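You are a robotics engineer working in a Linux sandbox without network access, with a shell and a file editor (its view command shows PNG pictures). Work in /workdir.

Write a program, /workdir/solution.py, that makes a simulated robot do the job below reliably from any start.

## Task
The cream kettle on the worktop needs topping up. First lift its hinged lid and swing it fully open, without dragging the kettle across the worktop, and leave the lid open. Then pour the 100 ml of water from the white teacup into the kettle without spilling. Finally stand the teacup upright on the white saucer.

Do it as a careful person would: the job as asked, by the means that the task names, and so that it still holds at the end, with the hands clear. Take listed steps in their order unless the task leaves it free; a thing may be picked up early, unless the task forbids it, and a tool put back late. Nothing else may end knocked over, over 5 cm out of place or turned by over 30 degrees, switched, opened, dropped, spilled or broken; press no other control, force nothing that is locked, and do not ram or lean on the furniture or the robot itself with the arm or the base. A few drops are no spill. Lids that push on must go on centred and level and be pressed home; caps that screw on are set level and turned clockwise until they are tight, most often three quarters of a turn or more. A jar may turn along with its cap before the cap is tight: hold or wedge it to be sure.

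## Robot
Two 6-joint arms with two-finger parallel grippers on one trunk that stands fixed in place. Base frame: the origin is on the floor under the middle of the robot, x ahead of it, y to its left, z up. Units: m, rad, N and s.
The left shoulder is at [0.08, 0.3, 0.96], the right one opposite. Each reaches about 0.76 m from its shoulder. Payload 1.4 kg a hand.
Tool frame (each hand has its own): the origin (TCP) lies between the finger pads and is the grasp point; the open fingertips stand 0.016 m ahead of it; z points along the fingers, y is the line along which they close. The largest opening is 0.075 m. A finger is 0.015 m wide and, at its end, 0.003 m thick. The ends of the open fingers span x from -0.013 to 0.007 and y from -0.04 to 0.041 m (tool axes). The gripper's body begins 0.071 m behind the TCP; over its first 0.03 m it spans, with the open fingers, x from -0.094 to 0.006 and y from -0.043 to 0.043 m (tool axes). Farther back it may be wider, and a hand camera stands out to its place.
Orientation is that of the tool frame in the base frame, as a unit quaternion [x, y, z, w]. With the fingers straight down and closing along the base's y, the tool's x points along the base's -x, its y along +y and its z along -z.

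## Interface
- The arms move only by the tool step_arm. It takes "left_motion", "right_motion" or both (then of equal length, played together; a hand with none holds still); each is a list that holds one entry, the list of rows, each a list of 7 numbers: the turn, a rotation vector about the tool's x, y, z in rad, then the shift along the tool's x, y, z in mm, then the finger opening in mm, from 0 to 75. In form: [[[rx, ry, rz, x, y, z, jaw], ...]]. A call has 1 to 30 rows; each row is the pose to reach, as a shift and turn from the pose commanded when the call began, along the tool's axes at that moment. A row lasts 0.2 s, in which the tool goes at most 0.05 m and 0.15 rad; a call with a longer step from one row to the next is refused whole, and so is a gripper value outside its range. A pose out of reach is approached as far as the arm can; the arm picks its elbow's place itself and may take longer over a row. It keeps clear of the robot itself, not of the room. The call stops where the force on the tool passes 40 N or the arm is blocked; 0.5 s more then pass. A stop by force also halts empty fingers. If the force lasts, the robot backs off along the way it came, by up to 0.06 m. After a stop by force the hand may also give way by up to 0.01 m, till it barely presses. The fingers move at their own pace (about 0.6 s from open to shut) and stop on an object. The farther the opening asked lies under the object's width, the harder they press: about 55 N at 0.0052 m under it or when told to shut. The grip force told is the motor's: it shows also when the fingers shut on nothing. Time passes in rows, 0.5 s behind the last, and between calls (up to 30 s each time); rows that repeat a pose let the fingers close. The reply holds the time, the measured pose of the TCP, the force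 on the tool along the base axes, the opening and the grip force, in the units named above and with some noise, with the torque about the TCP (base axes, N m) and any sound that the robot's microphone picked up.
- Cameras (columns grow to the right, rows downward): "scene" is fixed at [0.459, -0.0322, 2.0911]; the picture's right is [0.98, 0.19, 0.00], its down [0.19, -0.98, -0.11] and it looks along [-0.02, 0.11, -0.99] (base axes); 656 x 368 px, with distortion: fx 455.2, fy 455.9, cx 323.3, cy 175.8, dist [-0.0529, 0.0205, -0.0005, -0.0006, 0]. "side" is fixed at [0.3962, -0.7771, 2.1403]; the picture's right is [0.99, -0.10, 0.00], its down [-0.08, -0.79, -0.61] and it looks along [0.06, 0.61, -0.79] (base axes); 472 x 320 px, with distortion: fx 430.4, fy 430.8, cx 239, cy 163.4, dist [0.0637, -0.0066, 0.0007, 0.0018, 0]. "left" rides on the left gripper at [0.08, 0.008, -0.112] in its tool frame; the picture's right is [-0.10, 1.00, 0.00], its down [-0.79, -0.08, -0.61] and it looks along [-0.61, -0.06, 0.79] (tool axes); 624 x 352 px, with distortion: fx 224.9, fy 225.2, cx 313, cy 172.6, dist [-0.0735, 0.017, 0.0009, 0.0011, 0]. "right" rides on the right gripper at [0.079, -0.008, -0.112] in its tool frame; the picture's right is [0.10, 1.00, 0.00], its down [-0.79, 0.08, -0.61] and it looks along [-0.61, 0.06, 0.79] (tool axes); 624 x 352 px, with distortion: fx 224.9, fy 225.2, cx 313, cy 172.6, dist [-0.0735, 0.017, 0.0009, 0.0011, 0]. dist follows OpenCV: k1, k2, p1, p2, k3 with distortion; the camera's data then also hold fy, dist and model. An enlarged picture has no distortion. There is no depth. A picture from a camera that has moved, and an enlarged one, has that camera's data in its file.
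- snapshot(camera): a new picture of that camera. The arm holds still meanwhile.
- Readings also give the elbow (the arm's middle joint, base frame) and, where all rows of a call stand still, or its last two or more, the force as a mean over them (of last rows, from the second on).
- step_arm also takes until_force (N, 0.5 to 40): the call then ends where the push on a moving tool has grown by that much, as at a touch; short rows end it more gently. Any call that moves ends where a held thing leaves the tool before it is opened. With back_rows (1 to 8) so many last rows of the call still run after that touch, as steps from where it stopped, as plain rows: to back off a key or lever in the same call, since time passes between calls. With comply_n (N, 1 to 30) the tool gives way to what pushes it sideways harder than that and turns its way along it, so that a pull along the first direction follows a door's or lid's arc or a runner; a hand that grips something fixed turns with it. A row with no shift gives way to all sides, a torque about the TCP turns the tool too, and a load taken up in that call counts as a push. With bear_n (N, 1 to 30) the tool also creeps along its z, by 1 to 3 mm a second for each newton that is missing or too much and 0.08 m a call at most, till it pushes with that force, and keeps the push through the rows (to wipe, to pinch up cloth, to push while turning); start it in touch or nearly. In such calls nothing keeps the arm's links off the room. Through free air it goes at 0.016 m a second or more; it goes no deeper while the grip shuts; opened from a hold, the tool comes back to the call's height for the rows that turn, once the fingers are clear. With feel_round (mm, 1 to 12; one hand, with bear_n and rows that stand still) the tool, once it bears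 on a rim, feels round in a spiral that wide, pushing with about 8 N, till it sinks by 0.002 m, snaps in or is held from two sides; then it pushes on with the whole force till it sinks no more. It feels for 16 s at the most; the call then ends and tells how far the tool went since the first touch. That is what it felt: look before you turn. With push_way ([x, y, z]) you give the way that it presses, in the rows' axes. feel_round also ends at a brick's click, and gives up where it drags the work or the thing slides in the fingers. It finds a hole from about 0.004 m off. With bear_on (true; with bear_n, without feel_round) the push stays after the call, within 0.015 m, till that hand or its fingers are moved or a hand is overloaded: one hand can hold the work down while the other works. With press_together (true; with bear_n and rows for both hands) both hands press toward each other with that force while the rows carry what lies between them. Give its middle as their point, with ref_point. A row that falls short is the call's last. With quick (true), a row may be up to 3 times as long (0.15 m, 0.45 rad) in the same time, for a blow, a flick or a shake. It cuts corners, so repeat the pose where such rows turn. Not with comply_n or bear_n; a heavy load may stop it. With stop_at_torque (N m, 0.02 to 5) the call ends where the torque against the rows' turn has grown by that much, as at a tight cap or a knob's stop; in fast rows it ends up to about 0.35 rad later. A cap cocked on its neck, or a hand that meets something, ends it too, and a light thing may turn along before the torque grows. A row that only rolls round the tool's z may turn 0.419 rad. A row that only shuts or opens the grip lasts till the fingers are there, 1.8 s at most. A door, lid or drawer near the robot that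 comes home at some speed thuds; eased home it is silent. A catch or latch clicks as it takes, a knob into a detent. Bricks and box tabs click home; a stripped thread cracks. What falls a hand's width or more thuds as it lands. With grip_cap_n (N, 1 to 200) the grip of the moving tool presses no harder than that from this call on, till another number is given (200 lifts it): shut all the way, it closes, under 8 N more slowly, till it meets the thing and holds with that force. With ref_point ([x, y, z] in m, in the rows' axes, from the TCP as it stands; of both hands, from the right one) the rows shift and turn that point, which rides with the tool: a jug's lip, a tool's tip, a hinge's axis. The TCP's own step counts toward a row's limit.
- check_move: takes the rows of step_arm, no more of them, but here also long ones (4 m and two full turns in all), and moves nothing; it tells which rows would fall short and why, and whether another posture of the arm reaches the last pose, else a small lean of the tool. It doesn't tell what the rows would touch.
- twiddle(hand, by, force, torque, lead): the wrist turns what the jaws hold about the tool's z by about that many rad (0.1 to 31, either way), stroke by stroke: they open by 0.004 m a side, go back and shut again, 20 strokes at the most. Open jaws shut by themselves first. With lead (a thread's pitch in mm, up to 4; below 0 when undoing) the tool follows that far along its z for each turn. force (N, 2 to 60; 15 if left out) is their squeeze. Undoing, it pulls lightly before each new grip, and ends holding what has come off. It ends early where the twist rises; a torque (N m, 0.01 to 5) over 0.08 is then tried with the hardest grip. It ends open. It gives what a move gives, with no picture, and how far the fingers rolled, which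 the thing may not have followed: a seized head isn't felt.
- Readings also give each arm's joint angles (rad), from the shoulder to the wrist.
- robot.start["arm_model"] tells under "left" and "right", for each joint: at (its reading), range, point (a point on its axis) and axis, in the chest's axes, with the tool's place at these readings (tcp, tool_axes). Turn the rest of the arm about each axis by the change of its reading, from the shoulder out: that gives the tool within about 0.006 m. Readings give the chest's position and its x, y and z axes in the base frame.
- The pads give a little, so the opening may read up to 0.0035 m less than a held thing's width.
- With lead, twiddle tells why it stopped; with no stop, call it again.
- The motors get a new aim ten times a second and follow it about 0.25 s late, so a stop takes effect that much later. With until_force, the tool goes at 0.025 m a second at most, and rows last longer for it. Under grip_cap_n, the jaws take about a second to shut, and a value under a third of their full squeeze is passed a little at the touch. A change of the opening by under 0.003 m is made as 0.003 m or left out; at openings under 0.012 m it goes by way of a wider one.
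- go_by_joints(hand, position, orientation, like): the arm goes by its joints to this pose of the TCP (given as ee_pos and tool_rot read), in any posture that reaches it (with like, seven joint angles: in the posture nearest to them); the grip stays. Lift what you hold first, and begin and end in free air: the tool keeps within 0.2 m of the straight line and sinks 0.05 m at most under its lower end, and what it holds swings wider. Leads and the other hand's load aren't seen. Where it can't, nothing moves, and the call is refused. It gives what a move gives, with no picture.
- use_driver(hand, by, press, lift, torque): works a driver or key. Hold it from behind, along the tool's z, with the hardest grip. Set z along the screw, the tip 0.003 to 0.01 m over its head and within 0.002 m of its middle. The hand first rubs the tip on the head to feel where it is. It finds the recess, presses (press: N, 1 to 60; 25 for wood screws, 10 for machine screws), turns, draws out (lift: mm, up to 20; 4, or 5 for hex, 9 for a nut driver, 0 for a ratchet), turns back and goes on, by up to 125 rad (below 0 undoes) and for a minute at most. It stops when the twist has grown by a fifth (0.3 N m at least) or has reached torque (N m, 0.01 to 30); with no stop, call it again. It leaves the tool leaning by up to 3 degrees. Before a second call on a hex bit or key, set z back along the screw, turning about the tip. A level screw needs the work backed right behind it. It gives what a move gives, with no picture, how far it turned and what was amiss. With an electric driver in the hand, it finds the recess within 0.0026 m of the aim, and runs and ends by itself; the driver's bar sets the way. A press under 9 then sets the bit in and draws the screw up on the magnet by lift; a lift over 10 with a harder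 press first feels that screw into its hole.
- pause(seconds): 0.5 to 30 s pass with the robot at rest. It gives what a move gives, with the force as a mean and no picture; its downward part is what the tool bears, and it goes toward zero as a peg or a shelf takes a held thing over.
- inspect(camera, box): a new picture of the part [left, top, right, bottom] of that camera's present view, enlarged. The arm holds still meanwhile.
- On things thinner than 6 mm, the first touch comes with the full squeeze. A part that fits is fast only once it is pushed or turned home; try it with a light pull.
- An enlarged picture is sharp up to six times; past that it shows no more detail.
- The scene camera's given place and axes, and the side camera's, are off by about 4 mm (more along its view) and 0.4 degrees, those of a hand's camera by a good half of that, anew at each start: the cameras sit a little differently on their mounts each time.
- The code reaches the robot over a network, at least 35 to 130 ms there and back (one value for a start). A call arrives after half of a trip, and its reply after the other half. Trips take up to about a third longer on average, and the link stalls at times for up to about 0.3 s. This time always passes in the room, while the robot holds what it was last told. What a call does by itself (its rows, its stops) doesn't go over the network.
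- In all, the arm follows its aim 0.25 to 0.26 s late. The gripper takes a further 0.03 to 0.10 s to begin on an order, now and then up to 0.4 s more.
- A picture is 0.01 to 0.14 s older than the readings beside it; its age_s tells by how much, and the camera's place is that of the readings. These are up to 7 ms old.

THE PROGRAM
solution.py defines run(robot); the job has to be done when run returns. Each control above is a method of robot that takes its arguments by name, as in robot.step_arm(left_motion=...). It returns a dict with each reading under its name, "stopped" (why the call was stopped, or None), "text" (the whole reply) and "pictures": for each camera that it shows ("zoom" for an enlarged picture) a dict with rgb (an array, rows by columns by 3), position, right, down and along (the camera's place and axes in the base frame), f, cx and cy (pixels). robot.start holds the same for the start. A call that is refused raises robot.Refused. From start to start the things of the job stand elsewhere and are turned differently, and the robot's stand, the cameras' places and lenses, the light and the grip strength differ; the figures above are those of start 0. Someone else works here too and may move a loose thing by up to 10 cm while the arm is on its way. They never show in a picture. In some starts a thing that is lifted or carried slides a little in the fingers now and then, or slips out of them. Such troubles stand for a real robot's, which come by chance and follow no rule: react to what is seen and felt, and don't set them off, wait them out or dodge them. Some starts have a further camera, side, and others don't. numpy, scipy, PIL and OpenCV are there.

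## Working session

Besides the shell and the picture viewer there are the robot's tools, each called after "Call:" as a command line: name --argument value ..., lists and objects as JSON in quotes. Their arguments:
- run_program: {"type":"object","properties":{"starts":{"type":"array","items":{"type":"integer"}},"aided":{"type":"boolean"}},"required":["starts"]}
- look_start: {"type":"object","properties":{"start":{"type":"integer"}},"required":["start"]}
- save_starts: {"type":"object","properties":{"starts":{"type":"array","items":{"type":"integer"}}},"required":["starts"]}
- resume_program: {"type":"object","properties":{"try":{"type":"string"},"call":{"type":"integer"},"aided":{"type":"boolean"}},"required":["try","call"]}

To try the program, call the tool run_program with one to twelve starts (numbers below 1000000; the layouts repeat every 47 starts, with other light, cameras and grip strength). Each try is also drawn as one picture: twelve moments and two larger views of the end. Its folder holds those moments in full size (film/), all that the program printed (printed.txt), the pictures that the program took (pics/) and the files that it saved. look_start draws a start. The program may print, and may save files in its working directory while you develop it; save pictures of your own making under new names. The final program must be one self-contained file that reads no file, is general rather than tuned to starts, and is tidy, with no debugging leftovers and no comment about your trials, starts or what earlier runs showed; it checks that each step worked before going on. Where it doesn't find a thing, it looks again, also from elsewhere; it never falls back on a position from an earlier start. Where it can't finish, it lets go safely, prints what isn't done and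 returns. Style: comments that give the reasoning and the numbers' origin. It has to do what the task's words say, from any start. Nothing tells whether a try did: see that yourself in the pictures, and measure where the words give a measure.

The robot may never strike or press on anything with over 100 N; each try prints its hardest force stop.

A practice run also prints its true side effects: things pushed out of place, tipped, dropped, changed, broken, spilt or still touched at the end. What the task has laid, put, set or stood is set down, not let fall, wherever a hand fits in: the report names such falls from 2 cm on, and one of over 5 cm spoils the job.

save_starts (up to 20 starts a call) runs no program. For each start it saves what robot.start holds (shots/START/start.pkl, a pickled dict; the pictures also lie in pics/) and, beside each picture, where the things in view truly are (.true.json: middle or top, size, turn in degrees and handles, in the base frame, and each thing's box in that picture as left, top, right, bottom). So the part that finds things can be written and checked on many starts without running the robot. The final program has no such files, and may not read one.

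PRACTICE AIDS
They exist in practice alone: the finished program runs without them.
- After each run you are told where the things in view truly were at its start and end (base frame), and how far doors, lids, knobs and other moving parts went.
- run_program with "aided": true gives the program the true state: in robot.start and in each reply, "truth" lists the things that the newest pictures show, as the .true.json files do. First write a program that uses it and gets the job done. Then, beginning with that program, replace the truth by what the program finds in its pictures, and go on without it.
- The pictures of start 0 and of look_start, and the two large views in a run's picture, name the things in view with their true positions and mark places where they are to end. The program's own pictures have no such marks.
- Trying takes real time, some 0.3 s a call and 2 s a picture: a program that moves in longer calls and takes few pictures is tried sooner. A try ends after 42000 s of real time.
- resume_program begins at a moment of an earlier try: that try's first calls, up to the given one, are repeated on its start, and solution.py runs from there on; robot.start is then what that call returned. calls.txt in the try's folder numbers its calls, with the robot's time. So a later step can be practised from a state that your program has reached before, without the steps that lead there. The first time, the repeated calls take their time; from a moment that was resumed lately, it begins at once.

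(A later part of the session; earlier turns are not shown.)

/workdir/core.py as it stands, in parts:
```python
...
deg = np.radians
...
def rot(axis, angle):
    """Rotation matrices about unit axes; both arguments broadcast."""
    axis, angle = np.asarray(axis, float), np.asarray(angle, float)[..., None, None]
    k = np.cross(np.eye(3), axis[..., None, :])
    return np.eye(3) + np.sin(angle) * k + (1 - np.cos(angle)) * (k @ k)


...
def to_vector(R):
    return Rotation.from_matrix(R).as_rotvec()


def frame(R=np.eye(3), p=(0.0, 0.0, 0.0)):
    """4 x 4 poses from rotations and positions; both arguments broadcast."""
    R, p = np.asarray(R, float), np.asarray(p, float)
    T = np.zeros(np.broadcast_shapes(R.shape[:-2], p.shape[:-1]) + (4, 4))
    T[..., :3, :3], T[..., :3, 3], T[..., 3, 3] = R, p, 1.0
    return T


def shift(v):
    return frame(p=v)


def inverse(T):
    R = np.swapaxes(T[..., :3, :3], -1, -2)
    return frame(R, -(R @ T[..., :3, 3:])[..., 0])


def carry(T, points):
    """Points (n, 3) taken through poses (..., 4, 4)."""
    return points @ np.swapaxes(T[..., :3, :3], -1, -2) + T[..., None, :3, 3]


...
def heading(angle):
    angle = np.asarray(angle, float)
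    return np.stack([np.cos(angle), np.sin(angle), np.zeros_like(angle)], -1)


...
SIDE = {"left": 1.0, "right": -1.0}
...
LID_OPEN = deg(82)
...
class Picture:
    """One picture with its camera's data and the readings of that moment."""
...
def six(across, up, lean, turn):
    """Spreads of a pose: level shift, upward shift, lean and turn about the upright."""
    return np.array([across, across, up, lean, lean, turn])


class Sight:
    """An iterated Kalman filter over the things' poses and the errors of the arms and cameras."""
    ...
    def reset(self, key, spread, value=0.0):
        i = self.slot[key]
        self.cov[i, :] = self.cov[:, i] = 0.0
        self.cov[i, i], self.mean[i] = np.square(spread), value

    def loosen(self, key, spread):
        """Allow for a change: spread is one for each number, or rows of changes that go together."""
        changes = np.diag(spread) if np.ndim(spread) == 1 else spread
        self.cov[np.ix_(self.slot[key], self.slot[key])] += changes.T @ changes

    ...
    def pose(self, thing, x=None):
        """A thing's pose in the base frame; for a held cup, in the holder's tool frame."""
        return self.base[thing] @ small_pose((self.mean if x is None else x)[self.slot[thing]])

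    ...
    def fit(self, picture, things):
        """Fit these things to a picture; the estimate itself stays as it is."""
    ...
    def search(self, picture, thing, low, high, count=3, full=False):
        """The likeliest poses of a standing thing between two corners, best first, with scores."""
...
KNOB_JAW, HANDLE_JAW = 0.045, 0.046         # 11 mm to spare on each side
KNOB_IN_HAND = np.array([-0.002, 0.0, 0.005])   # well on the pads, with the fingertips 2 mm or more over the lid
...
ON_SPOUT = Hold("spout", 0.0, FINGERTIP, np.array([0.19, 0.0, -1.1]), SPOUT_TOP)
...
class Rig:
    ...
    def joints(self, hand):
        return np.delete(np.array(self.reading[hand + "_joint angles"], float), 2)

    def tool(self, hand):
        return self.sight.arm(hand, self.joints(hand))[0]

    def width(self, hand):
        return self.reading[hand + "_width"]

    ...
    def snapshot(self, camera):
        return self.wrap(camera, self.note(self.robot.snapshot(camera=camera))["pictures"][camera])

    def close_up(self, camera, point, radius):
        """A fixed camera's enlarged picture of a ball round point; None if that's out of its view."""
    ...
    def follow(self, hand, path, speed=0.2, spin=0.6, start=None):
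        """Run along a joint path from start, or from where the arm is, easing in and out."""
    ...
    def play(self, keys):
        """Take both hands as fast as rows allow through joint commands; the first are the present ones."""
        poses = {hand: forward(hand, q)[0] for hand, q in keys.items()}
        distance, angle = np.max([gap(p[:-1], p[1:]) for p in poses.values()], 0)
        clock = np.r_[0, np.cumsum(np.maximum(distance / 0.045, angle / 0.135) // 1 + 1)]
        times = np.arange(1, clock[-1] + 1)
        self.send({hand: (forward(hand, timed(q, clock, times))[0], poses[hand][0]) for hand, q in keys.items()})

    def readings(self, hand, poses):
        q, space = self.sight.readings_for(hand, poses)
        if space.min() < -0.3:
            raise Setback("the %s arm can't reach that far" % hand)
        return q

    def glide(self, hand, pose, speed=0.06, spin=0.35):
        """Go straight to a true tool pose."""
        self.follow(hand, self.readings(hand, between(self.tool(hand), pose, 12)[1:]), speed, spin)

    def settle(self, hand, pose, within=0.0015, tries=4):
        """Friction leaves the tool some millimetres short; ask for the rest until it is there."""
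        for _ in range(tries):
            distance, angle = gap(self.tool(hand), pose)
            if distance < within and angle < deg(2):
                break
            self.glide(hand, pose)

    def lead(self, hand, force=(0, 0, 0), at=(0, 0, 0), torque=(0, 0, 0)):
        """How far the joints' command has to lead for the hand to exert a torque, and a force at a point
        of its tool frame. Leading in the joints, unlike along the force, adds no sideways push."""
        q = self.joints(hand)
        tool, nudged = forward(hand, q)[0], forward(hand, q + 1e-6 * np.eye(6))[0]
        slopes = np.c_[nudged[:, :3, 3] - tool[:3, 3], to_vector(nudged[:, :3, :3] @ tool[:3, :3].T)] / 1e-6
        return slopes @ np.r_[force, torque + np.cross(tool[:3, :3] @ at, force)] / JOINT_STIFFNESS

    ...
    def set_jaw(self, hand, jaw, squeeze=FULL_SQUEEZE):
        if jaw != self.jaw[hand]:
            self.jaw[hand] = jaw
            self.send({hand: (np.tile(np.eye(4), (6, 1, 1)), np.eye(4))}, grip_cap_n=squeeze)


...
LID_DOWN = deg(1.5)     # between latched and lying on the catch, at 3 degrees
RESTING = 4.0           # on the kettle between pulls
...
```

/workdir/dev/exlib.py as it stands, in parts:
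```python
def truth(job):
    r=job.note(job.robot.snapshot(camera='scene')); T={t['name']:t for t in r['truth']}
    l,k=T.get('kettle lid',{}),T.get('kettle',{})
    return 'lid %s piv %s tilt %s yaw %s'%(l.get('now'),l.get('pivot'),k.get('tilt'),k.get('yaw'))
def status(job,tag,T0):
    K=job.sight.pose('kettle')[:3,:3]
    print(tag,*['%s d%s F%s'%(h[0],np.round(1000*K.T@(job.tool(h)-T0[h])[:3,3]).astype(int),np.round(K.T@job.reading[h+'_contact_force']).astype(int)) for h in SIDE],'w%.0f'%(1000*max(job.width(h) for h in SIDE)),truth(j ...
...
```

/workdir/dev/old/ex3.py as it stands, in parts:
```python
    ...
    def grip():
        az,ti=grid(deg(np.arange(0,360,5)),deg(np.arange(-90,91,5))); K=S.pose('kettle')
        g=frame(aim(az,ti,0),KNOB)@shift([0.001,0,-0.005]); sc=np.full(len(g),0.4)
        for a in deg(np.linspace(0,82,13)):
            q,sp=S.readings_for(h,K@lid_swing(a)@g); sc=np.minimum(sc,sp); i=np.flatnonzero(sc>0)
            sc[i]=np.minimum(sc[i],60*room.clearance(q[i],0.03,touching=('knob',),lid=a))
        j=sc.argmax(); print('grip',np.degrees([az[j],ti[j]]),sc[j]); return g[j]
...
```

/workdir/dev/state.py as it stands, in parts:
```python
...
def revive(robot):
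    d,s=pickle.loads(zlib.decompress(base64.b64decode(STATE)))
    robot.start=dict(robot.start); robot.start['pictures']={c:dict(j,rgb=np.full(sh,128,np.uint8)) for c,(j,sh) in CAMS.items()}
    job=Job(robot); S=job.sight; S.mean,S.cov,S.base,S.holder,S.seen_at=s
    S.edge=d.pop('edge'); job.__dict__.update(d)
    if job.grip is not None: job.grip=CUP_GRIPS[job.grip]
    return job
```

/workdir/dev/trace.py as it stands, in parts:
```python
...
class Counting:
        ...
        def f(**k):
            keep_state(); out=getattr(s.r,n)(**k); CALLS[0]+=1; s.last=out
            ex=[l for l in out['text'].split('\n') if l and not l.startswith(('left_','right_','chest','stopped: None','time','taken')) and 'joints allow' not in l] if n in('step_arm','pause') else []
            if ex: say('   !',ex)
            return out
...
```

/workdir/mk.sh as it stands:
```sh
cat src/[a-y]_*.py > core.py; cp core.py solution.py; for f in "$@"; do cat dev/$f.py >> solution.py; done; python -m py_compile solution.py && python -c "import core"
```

Call:
resume_program --try "055_start21" --call 62 --aided true

```text
start 21: the program ran to its end; ended at 142 s after 25 calls; force stops 0; side effects: kettle lid is still touched; kettle is still touched; picture: runs/057_start21/film.png
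truly, at the start (base frame, m): kettle lid middle [0.732, 0.088, 1.109], turned to -0.0 degrees (shut 0.0, open 82.0); teacup middle [0.427, 0.279, 0.941], turned 69.0 degrees; kettle middle [0.722, 0.114, 1.008], turned 113.0 degrees; saucer middle [0.483, -0.211, 0.92], turned -1.0 degrees; dishwasher power button middle [0.4, 0.22, 0.771], slid to -0.0 (shut 0.0, open 0.002); dishwasher start button middle [0.4, -0.12, 0.771], slid to -0.0 (shut 0.0, open 0.002); dishwasher program dial middle [0.391, 0.16, 0.777], turned to 0.0 degrees (shut 0.0, open 240.0); top right waiters' station drawer middle [0.626, -0.422, 0.788], slid to 0.0 (shut 0.0, open 0.475); second right waiters' station drawer middle [0.626, -0.422, 0.642], slid to 0.0 (shut 0.0, open 0.475); kettle base middle [0.728, -0.265, 0.921], turned -90.0 degrees
truly, at the end (base frame, m): kettle lid middle [0.732, 0.089, 1.109], turned to -0.0 degrees (shut 0.0, open 82.0); teacup middle [0.427, 0.279, 0.941], turned 69.0 degrees; kettle middle [0.721, 0.115, 1.008], turned 114.0 degrees; saucer middle [0.483, -0.211, 0.92], turned -1.0 degrees; lid middle [0.898, 0.2, 1.12], turned -90.0 degrees; kettle switch middle [0.8, 0.176, 0.932], turned to 0.0 degrees (shut 0.0, open 14.0); water bottle middle [0.898, 0.2, 1.016], turned -90.0 degrees; dishwasher tablet middle [0.908, 0.036, 0.925], turned 180.0 degrees; ramekin middle [0.908, 0.05, 0.933], turned 180.0 degrees; dishwasher tablet middle [0.908, 0.064, 0.925], turned 180.0 degrees; kettle base middle [0.728, -0.265, 0.921], turned -90.0 degrees; washing-up liquid's pump middle [0.899, 0.37, 1.106], slid to -0.0 (shut 0.0, open 0.015); pump bottle of washing-up liquid middle [0.908, 0.37, 0.996], turned -180.0 degrees
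truly, parts that move: kettle lid turns from 0 (shut) to 82 (open) degrees: -0 at the start, -0 to -0 on the way, -0 at the end; dishwasher power button slides from 0 (shut) to 2 (open) mm: -0 at the start, -0 to -0 on the way, -0 at the end; dishwasher start button slides from 0 (shut) to 2 (open) mm: -0 at the start, -0 to -0 on the way, -0 at the end; dishwasher program dial turns from 0 (shut) to 240 (open) degrees: 0 at the start, 0 to 0 on the way, 0 at the end; top right waiters' station drawer slides from 0 (shut) to 475 (open) mm: 0 at the start, 0 to 0 on the way, 0 at the end; second right waiters' station drawer slides from 0 (shut) to 475 (open) mm: 0 at the start, 0 to 0 on the way, 0 at the end; kettle switch turns from 0 (shut) to 14 (open) degrees: 0 at the start, 0 to 0 on the way, 0 at the end; washing-up liquid's pump slides from 0 (shut) to 15 (open) mm: -0 at the start, -0 to -0 on the way, -0 at the end
[ 0.    -0.004 -0.004 -0.032  0.01   0.099] 57.8
slip 0.4 torque -0.05 0.6 l d[ 1 -1 -1] F[2 4 0] r d[0 0 0] F[-1  5  2] w22 lid -0.0 piv [0.71, 0.142, 1.109] tilt 0 yaw 114.0
slip 0.4 torque -0.05 1.0 l d[-1  1 -3] F[0 0 0] r d[ 0 -1 -1] F[-1 14  2] w22 lid 0.0 piv [0.709, 0.142, 1.109] tilt 0 yaw 114.0
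slip 2.7 torque 0.44 1.5 l d[-2  1 -2] F[0 0 0] r d[ 2 -1  0] F[ 0 -8  4] w22 lid -0.0 piv [0.709, 0.142, 1.109] tilt 0 yaw 114.0
slip 4.2 torque 0.62 2.0 l d[-1  0  2] F[-4 -3  1] r d[ 0  0 -1] F[-1  8  3] w22 lid -0.0 piv [0.709, 0.143, 1.109] tilt 0 yaw 114.0
```

```bash
cd /workdir && cat > dev/ex.py <<'E'

def experiment(robot):
    job=revive(robot); JOB[0]=job
    hand,holder='left','right'; grip=np.array([deg(240),deg(93),0]); hold=ON_SPOUT; self=job
    T0={h:job.tool(h) for h in SIDE}
    kettle, shut = self.sight.pose("kettle"), self.tool(hand)
    axis = -kettle[:3, :3] @ heading(grip[0])
    pull, twist = self.lead(hand, Z, KNOB_IN_HAND), self.lead(hand, torque=axis)
    def show(tag,R0): print(tag,'roll %.1f'%np.degrees(to_vector(self.tool(hand)[:3,:3]@R0.T)@axis), 'torque %.2f'%(np.array(job.reading['left_ft_torque'])@axis),'w %.1f'%(1000*job.width(hand)),'t %.1f'%job.reading['time'])
    for steps in ([0.3,0.6,0.9,1.2,1.5,1.8,2.4],[1.5,1.5,1.5],[2.5,2.5]):
        base=self.joints(hand); R0=self.tool(hand)[:3,:3]; last=base; show('start',R0)
        for T in steps:
            hard=base+T*twist
            try: self.play({hand:[last,hard]})
            except Setback as e: print(e); status(job,T,T0); return
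            last=hard; show('%.1f (%.1f deg)'%(T,np.degrees(T*twist[5])),R0)
        print(truth(job))
        job.set_jaw(hand,KNOB_JAW); job.glide(hand,shut); job.settle(hand,shut); job.set_jaw(hand,0.0)
E
sh mk.sh trace spy state exlib ex
```

```text
(no output)
```

Call:
resume_program --try "055_start21" --call 62 --aided true

```text
start 21: the program ran to its end; ended at 134 s after 28 calls; force stops 0; side effects: kettle lid is still touched; kettle is still touched; picture: runs/058_start21/film.png
truly, at the start (base frame, m): kettle lid middle [0.732, 0.088, 1.109], turned to -0.0 degrees (shut 0.0, open 82.0); teacup middle [0.427, 0.279, 0.941], turned 69.0 degrees; kettle middle [0.722, 0.114, 1.008], turned 113.0 degrees; saucer middle [0.483, -0.211, 0.92], turned -1.0 degrees; dishwasher power button middle [0.4, 0.22, 0.771], slid to -0.0 (shut 0.0, open 0.002); dishwasher start button middle [0.4, -0.12, 0.771], slid to -0.0 (shut 0.0, open 0.002); dishwasher program dial middle [0.391, 0.16, 0.777], turned to 0.0 degrees (shut 0.0, open 240.0); top right waiters' station drawer middle [0.626, -0.422, 0.788], slid to 0.0 (shut 0.0, open 0.475); second right waiters' station drawer middle [0.626, -0.422, 0.642], slid to 0.0 (shut 0.0, open 0.475); kettle base middle [0.728, -0.265, 0.921], turned -90.0 degrees
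truly, at the end (base frame, m): kettle lid middle [0.732, 0.089, 1.109], turned to 0.0 degrees (shut 0.0, open 82.0); teacup middle [0.427, 0.279, 0.941], turned 69.0 degrees; kettle middle [0.722, 0.114, 1.008], turned 114.0 degrees; saucer middle [0.483, -0.211, 0.92], turned -1.0 degrees; lid middle [0.898, 0.2, 1.12], turned -90.0 degrees; kettle switch middle [0.8, 0.176, 0.932], turned to 0.0 degrees (shut 0.0, open 14.0); water bottle middle [0.898, 0.2, 1.016], turned -90.0 degrees; dishwasher tablet middle [0.908, 0.036, 0.925], turned 180.0 degrees; ramekin middle [0.908, 0.05, 0.933], turned 180.0 degrees; dishwasher tablet middle [0.908, 0.064, 0.925], turned 180.0 degrees; kettle base middle [0.728, -0.265, 0.921], turned -90.0 degrees; washing-up liquid's pump middle [0.899, 0.37, 1.106], slid to -0.0 (shut 0.0, open 0.015); pump bottle of washing-up liquid middle [0.908, 0.37, 0.996], turned -180.0 degrees
truly, parts that move: kettle lid turns from 0 (shut) to 82 (open) degrees: -0 at the start, -0 to 0.1 on the way, 0 at the end; dishwasher power button slides from 0 (shut) to 2 (open) mm: -0 at the start, -0 to -0 on the way, -0 at the end; dishwasher start button slides from 0 (shut) to 2 (open) mm: -0 at the start, -0 to -0 on the way, -0 at the end; dishwasher program dial turns from 0 (shut) to 240 (open) degrees: 0 at the start, 0 to 0 on the way, 0 at the end; top right waiters' station drawer slides from 0 (shut) to 475 (open) mm: 0 at the start, 0 to 0 on the way, 0 at the end; second right waiters' station drawer slides from 0 (shut) to 475 (open) mm: 0 at the start, 0 to 0 on the way, 0 at the end; kettle switch turns from 0 (shut) to 14 (open) degrees: 0 at the start, 0 to 0 on the way, 0 at the end; washing-up liquid's pump slides from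 0 (shut) to 15 (open) mm: -0 at the start, -0 to -0 on the way, -0 at the end
start roll 0.0 torque 0.05 w 22.5 t 99.6
0.3 (1.7 deg) roll 0.2 torque -0.28 w 22.5 t 100.4
0.6 (3.4 deg) roll 0.3 torque -0.58 w 22.5 t 101.2
0.9 (5.1 deg) roll 1.5 torque -0.62 w 22.5 t 102.0
1.2 (6.8 deg) roll 3.7 torque -0.62 w 22.5 t 102.8
1.5 (8.5 deg) roll 5.5 torque -0.59 w 22.5 t 103.6
1.8 (10.3 deg) roll 6.9 torque -0.49 w 22.5 t 104.4
2.4 (13.7 deg) roll 11.0 torque -0.42 w 22.2 t 105.2
lid 0.0 piv [0.71, 0.141, 1.109] tilt 0 yaw 114.0
start roll 0.0 torque 0.01 w 22.5 t 112.8
1.5 (8.5 deg) roll 5.3 torque -0.55 w 22.5 t 113.8
1.5 (8.5 deg) roll 5.3 torque -0.55 w 22.5 t 114.6
1.5 (8.5 deg) roll 5.3 torque -0.52 w 22.5 t 115.4
lid 0.1 piv [0.71, 0.141, 1.109] tilt 0 yaw 114.0
start roll 0.0 torque 0.02 w 22.5 t 122.7
2.5 (14.2 deg) roll 10.2 torque -0.55 w 22.2 t 123.9
2.5 (14.2 deg) roll 10.2 torque -0.57 w 22.2 t 124.7
lid 0.1 piv [0.71, 0.142, 1.109] tilt 0 yaw 114.0
```

```bash
cd /workdir && cat > dev/ex.py <<'E'

def experiment(robot):
    job=revive(robot); JOB[0]=job
    hand,holder='left','right'; grip=np.array([deg(240),deg(93),0]); hold=ON_SPOUT; self=job
    T0={h:job.tool(h) for h in SIDE}
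    kettle, shut = self.sight.pose("kettle"), self.tool(hand)
    side=np.sign(np.sin(grip[0]))
    def angles():
        v=np.degrees(to_vector(shut[:3,:3].T@self.tool(hand)[:3,:3])); return 'pitch %.1f roll %.1f Tq %s'%(v[1],v[2],np.round(shut[:3,:3].T@job.reading[hand+'_ft_torque'],2))
    def about(R): return shut@shift(KNOB_IN_HAND)@frame(R)@shift(-KNOB_IN_HAND)
    print((inverse(kettle)@about(rot(Y,-deg(7))))[:3,2], 'y in kettle',(inverse(kettle)@shut)[:3,1])
    for a in (2,4,6,8,10,12):
        self.follow(hand,self.readings(hand,np.array([about(rot(Y,-deg(a-1))),about(rot(Y,-deg(a)))])),0.03,0.2,start=self.readings(hand,about(rot(Y,-deg(a-2)))))
        print(a,angles(),end=' '); status(job,'',T0)
    job.snapshot('left'); job.close_up('side',kettle[:3,3]+0.2*Z,0.1); job.close_up('scene',kettle[:3,3]+0.2*Z,0.1); job.snapshot('right')
    rear=np.sign((inverse(kettle)@shut)[0,1])
    pull=self.lead(hand, Z, KNOB_IN_HAND); pry=pull-self.lead(hand,Z,[0.006,0.025*rear,-0.05])
    twist=self.lead(hand, torque=0.4*side*kettle[:3,:3]@heading(grip[0]))
    through = carry(inverse(self.tool(holder)) @ kettle, hold.through[None])[0]
    press, rest = self.lead(holder, -Z, through), self.joints(holder)
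    resting = rest + self.lead(holder, -RESTING * Z); last=self.joints(hand)
    for Q,F in ((5,3),(10,3),(15,3),(20,3),(20,5),(22,7),(22,9)):
        base=self.readings(hand,about(shut[:3,:3].T@self.tool(hand)[:3,:3]))
        taut=base+twist+2*pull+3*pry; hard=base+twist+F*pull+Q*pry; down=rest+max(8,0.5*Q+F)*press
        try: self.play({hand:[last,taut]+4*[hard]+[taut,taut],holder:[resting]+6*[down]+[resting]})
        except Setback as e: print(e); status(job,F,T0); return
        last=taut
        print(Q,F,angles(),end=' '); status(job,'',T0)
        if self.tool(hand)[2,3]-shut[2,3]>0.007: break
E
sh mk.sh trace spy state exlib ex
```

```text
(no output)
```

Call:
resume_program --try "055_start21" --call 62 --aided true

```text
start 21: the program ran to its end; ended at 112 s after 18 calls; force stops 0; side effects: kettle lid is still touched; kettle is still touched; picture: runs/059_start21/film.png
truly, at the start (base frame, m): kettle lid middle [0.732, 0.088, 1.109], turned to -0.0 degrees (shut 0.0, open 82.0); teacup middle [0.427, 0.279, 0.941], turned 69.0 degrees; kettle middle [0.722, 0.114, 1.008], turned 113.0 degrees; saucer middle [0.483, -0.211, 0.92], turned -1.0 degrees; dishwasher power button middle [0.4, 0.22, 0.771], slid to -0.0 (shut 0.0, open 0.002); dishwasher start button middle [0.4, -0.12, 0.771], slid to -0.0 (shut 0.0, open 0.002); dishwasher program dial middle [0.391, 0.16, 0.777], turned to 0.0 degrees (shut 0.0, open 240.0); top right waiters' station drawer middle [0.626, -0.422, 0.788], slid to 0.0 (shut 0.0, open 0.475); second right waiters' station drawer middle [0.626, -0.422, 0.642], slid to 0.0 (shut 0.0, open 0.475); kettle base middle [0.728, -0.265, 0.921], turned -90.0 degrees
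truly, at the end (base frame, m): kettle lid middle [0.733, 0.088, 1.123], turned to 12.3 degrees (shut 0.0, open 82.0); teacup middle [0.427, 0.279, 0.941], turned 69.0 degrees; kettle middle [0.726, 0.114, 1.01], turned 114.0 degrees; saucer middle [0.483, -0.211, 0.92], turned -1.0 degrees; lid middle [0.898, 0.2, 1.12], turned -90.0 degrees; kettle switch middle [0.806, 0.176, 0.937], turned to 0.0 degrees (shut 0.0, open 14.0); dishwasher tablet middle [0.908, 0.036, 0.925], turned 180.0 degrees; water bottle middle [0.898, 0.2, 1.016], turned -90.0 degrees; ramekin middle [0.908, 0.05, 0.933], turned 180.0 degrees; dishwasher tablet middle [0.908, 0.064, 0.925], turned 180.0 degrees; kettle base middle [0.728, -0.265, 0.921], turned -90.0 degrees; washing-up liquid's pump middle [0.899, 0.37, 1.106], slid to -0.0 (shut 0.0, open 0.015); pump bottle of washing-up liquid middle [0.908, 0.37, 0.996], turned -180.0 degrees
truly, parts that move: kettle lid turns from 0 (shut) to 82 (open) degrees: -0 at the start, -0 to 12.3 on the way, 12.3 at the end; dishwasher power button slides from 0 (shut) to 2 (open) mm: -0 at the start, -0 to -0 on the way, -0 at the end; dishwasher start button slides from 0 (shut) to 2 (open) mm: -0 at the start, -0 to -0 on the way, -0 at the end; dishwasher program dial turns from 0 (shut) to 240 (open) degrees: 0 at the start, 0 to 0 on the way, 0 at the end; top right waiters' station drawer slides from 0 (shut) to 475 (open) mm: 0 at the start, 0 to 0 on the way, 0 at the end; second right waiters' station drawer slides from 0 (shut) to 475 (open) mm: 0 at the start, 0 to 0 on the way, 0 at the end; kettle switch turns from 0 (shut) to 14 (open) degrees: 0 at the start, 0 to 0 on the way, 0 at the end; washing-up liquid's pump slides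 from 0 (shut) to 15 (open) mm: -0 at the start, -0 to -0 on the way, -0 at the end
[-0.492 -0.852  0.178] y in kettle [ 0.865 -0.502 -0.009]
2 pitch -2.1 roll -0.2 Tq [0.06 0.14 0.03]  l d[-1 -1  1] F[-4 -2  3] r d[-1  0  0] F[0 5 4] w22 lid -0.0 piv [0.711, 0.141, 1.109] tilt 0 yaw 114.0
4 pitch -4.3 roll -0.3 Tq [ 0.02  0.12 -0.01]  l d[-1 -2 -1] F[-5 -5  3] r d[-1  0  0] F[1 6 3] w22 lid -0.0 piv [0.711, 0.141, 1.109] tilt 0 yaw 114.0
6 pitch -5.3 roll -0.2 Tq [-0.41  1.79  0.06]  l d[ 0 -2  0] F[-10  -8   6] r d[0 0 0] F[0 7 3] w22 lid 0.1 piv [0.711, 0.142, 1.109] tilt 0 yaw 114.0
8 pitch -6.2 roll 0.3 Tq [-0.45  2.49  0.03]  l d[ 1 -2  0] F[-8 -5  8] r d[0 0 1] F[1 2 5] w22 lid 0.1 piv [0.709, 0.142, 1.109] tilt 1 yaw 114.0
10 pitch -7.6 roll 1.4 Tq [-0.48  2.75  0.18]  l d[ 4 -1  1] F[-4  0  9] r d[1 0 2] F[0 1 5] w22 lid 0.1 piv [0.707, 0.144, 1.109] tilt 1 yaw 114.0
12 pitch -9.2 roll 2.4 Tq [-0.45  2.64  0.33]  l d[4 0 3] F[-3  0  9] r d[1 0 3] F[0 0 3] w22 lid 0.1 piv [0.707, 0.145, 1.11] tilt 2 yaw 114.0
5 3 pitch -13.8 roll -6.6 Tq [-0.05  1.55 -0.55]  l d[ 3  0 18] F[4 4 3] r d[-1  0  1] F[-1 -2  4] w22 lid 12.3 piv [0.711, 0.14, 1.111] tilt 1 yaw 114.0
```

```bash
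cd /workdir && sh mk.sh trace spy && cat > t_shut.py <<'E'
from core import *
import pickle,sys,glob,re
def load(e):
    S=Sight(); S.mean,S.cov,S.base,S.holder,S.seen_at=[x.copy() if hasattr(x,'copy') else x for x in e['state']]; S.edge=e.get('edge'); return S
def pic(e):
    d=dict(e['pic']); d['rgb']=cv2.imdecode(d['rgb'],1); return Picture(e['cam'],d,e['joints'],e['jaws'])
if __name__=='__main__':
  for run in sorted(glob.glob('runs/047_*')+glob.glob('runs/050_*')+glob.glob('runs/055_*')):
    T=open(run+'/trace.txt').read().split('\n'); L=pickle.load(open(run+'/log.pkl','rb'))
    k=[i for i,l in enumerate(T) if re.search(r'tilt (8[5-9]|9\d)/',l)]
    if not k: continue
    last=int(re.search(r'fit (\d+)',T[k[0]])[1])
    idx=[last-1]
    while L[idx[0]]['cam'] not in SIDE: idx.insert(0,idx[0]-1)
    out=[]
    for i in idx:
        r=[]
        for angle in (LID_DOWN,LID_OPEN):
            S=load(L[last]); S.loosen('kettle',six(0.002,0,0,0.03)); S.reset('lid',deg(1.5),angle)
            r.append('%.2f/%d'%S.fit(pic(L[i]),['kettle']).support['lid'])
        out.append(L[i]['cam']+' '+' '.join(r))
    print(run[5:],' | '.join(out),flush=True)
E
python t_shut.py; cat > t_tmp.py <<'E'
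from t_shut import *
L=pickle.load(open('runs/055_start21/log.pkl','rb'))
for i in (30,31,46,47):
  for sp in ((0.002,0.03),(0.01,0.15),(0.01,0.25),(0.01,0.25)):
    S=load(L[i]); S.random=np.random.default_rng(); S.loosen('kettle',six(sp[0],0,0,sp[1])); f=S.fit(pic(L[i]),['kettle']); K=S.pose('kettle',f.mean)
    print(i,sp,'%.2f z%.1f'%(f.support['kettle'][0],f.surprise),K[:2,3].round(3),'%.0f'%np.degrees(np.arctan2(K[1,0],K[0,0])))
E
python t_tmp.py
```

```text
047_start2 right 0.44/284 0.54/284 | scene 0.12/198 0.87/197 | side 0.00/8 0.40/20
047_start28 right 0.41/265 1.00/188 | scene 0.22/218 0.62/212 | side 0.39/172 0.78/196
047_start3 left 0.47/194 0.79/193 | scene 0.00/99 0.66/268 | side 0.52/155 0.74/157
047_start5 left 0.39/300 0.76/257 | scene 0.32/237 0.99/209 | side 0.58/180 1.00/136
047_start8 right 0.41/226 0.89/229 | scene 0.96/141 0.91/232 | side 0.08/155 0.38/147
050_start1 left 0.44/364 1.00/212 | scene 0.68/160 0.82/264 | side 0.54/139 0.70/188
050_start18 right 0.02/186 0.79/308 | scene 0.60/201 0.98/187 | side 0.27/175 0.79/75
050_start29 left 0.43/327 1.00/252 | scene 0.62/180 0.84/252 | side 0.42/163 0.79/168
050_start34 left 0.38/371 1.00/256 | scene 0.21/154 0.52/259 | side 0.88/68 0.75/80
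050_start6 right 0.00/231 0.58/330 | scene 0.42/143 0.93/168 | side 0.39/213 0.98/73
050_start8 right 0.45/184 0.75/229 | scene 0.97/178 0.83/232 | side 0.15/135 0.53/136
055_start12 right 0.33/380 0.57/317 | scene 0.10/118 0.94/179 | side 1.00/32 0.45/80
055_start17 left 0.84/161 0.00/200 | scene 0.98/110 0.00/220 | side 0.94/72 0.06/70
055_start19 right 0.35/351 0.65/312 | scene 0.22/180 0.98/213 | side 0.00/7 0.97/74
055_start21 left 0.00/196 0.75/294 | scene 0.18/111 0.83/245 | side 0.42/113 0.64/168
055_start37 left 0.29/368 0.59/320 | scene 0.00/92 0.75/144 | side 0.65/179 0.91/106
055_start43 right 0.28/304 0.92/264 | scene 0.32/211 0.83/178 | side 0.44/199 0.90/164
055_start9 right 0.40/322 1.00/172 | scene 0.24/115 0.64/242 | side 0.57/168 0.55/168
30 (0.002, 0.03) 0.57 z3.4 [0.739 0.093] 114
30 (0.01, 0.15) 0.79 z2.4 [0.739 0.094] 98
30 (0.01, 0.25) 0.80 z1.8 [0.739 0.094] 98
30 (0.01, 0.25) 0.80 z1.8 [0.739 0.094] 98
31 (0.002, 0.03) 0.55 z0.6 [0.739 0.093] 117
31 (0.01, 0.15) 0.79 z2.1 [0.739 0.093] 98
31 (0.01, 0.25) 0.79 z1.3 [0.739 0.093] 98
31 (0.01, 0.25) 0.79 z1.3 [0.739 0.093] 98
46 (0.002, 0.03) 0.86 z5.0 [0.73  0.105] 106
46 (0.01, 0.15) 0.85 z3.5 [0.73  0.105] 106
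46 (0.01, 0.25) 0.85 z3.5 [0.73  0.105] 106
46 (0.01, 0.25) 0.85 z3.5 [0.73  0.105] 106
47 (0.002, 0.03) 0.89 z3.6 [0.731 0.105] 106
47 (0.01, 0.15) 0.88 z1.4 [0.731 0.105] 106
47 (0.01, 0.25) 0.88 z1.5 [0.731 0.105] 106
47 (0.01, 0.25) 0.88 z1.5 [0.731 0.105] 106
```

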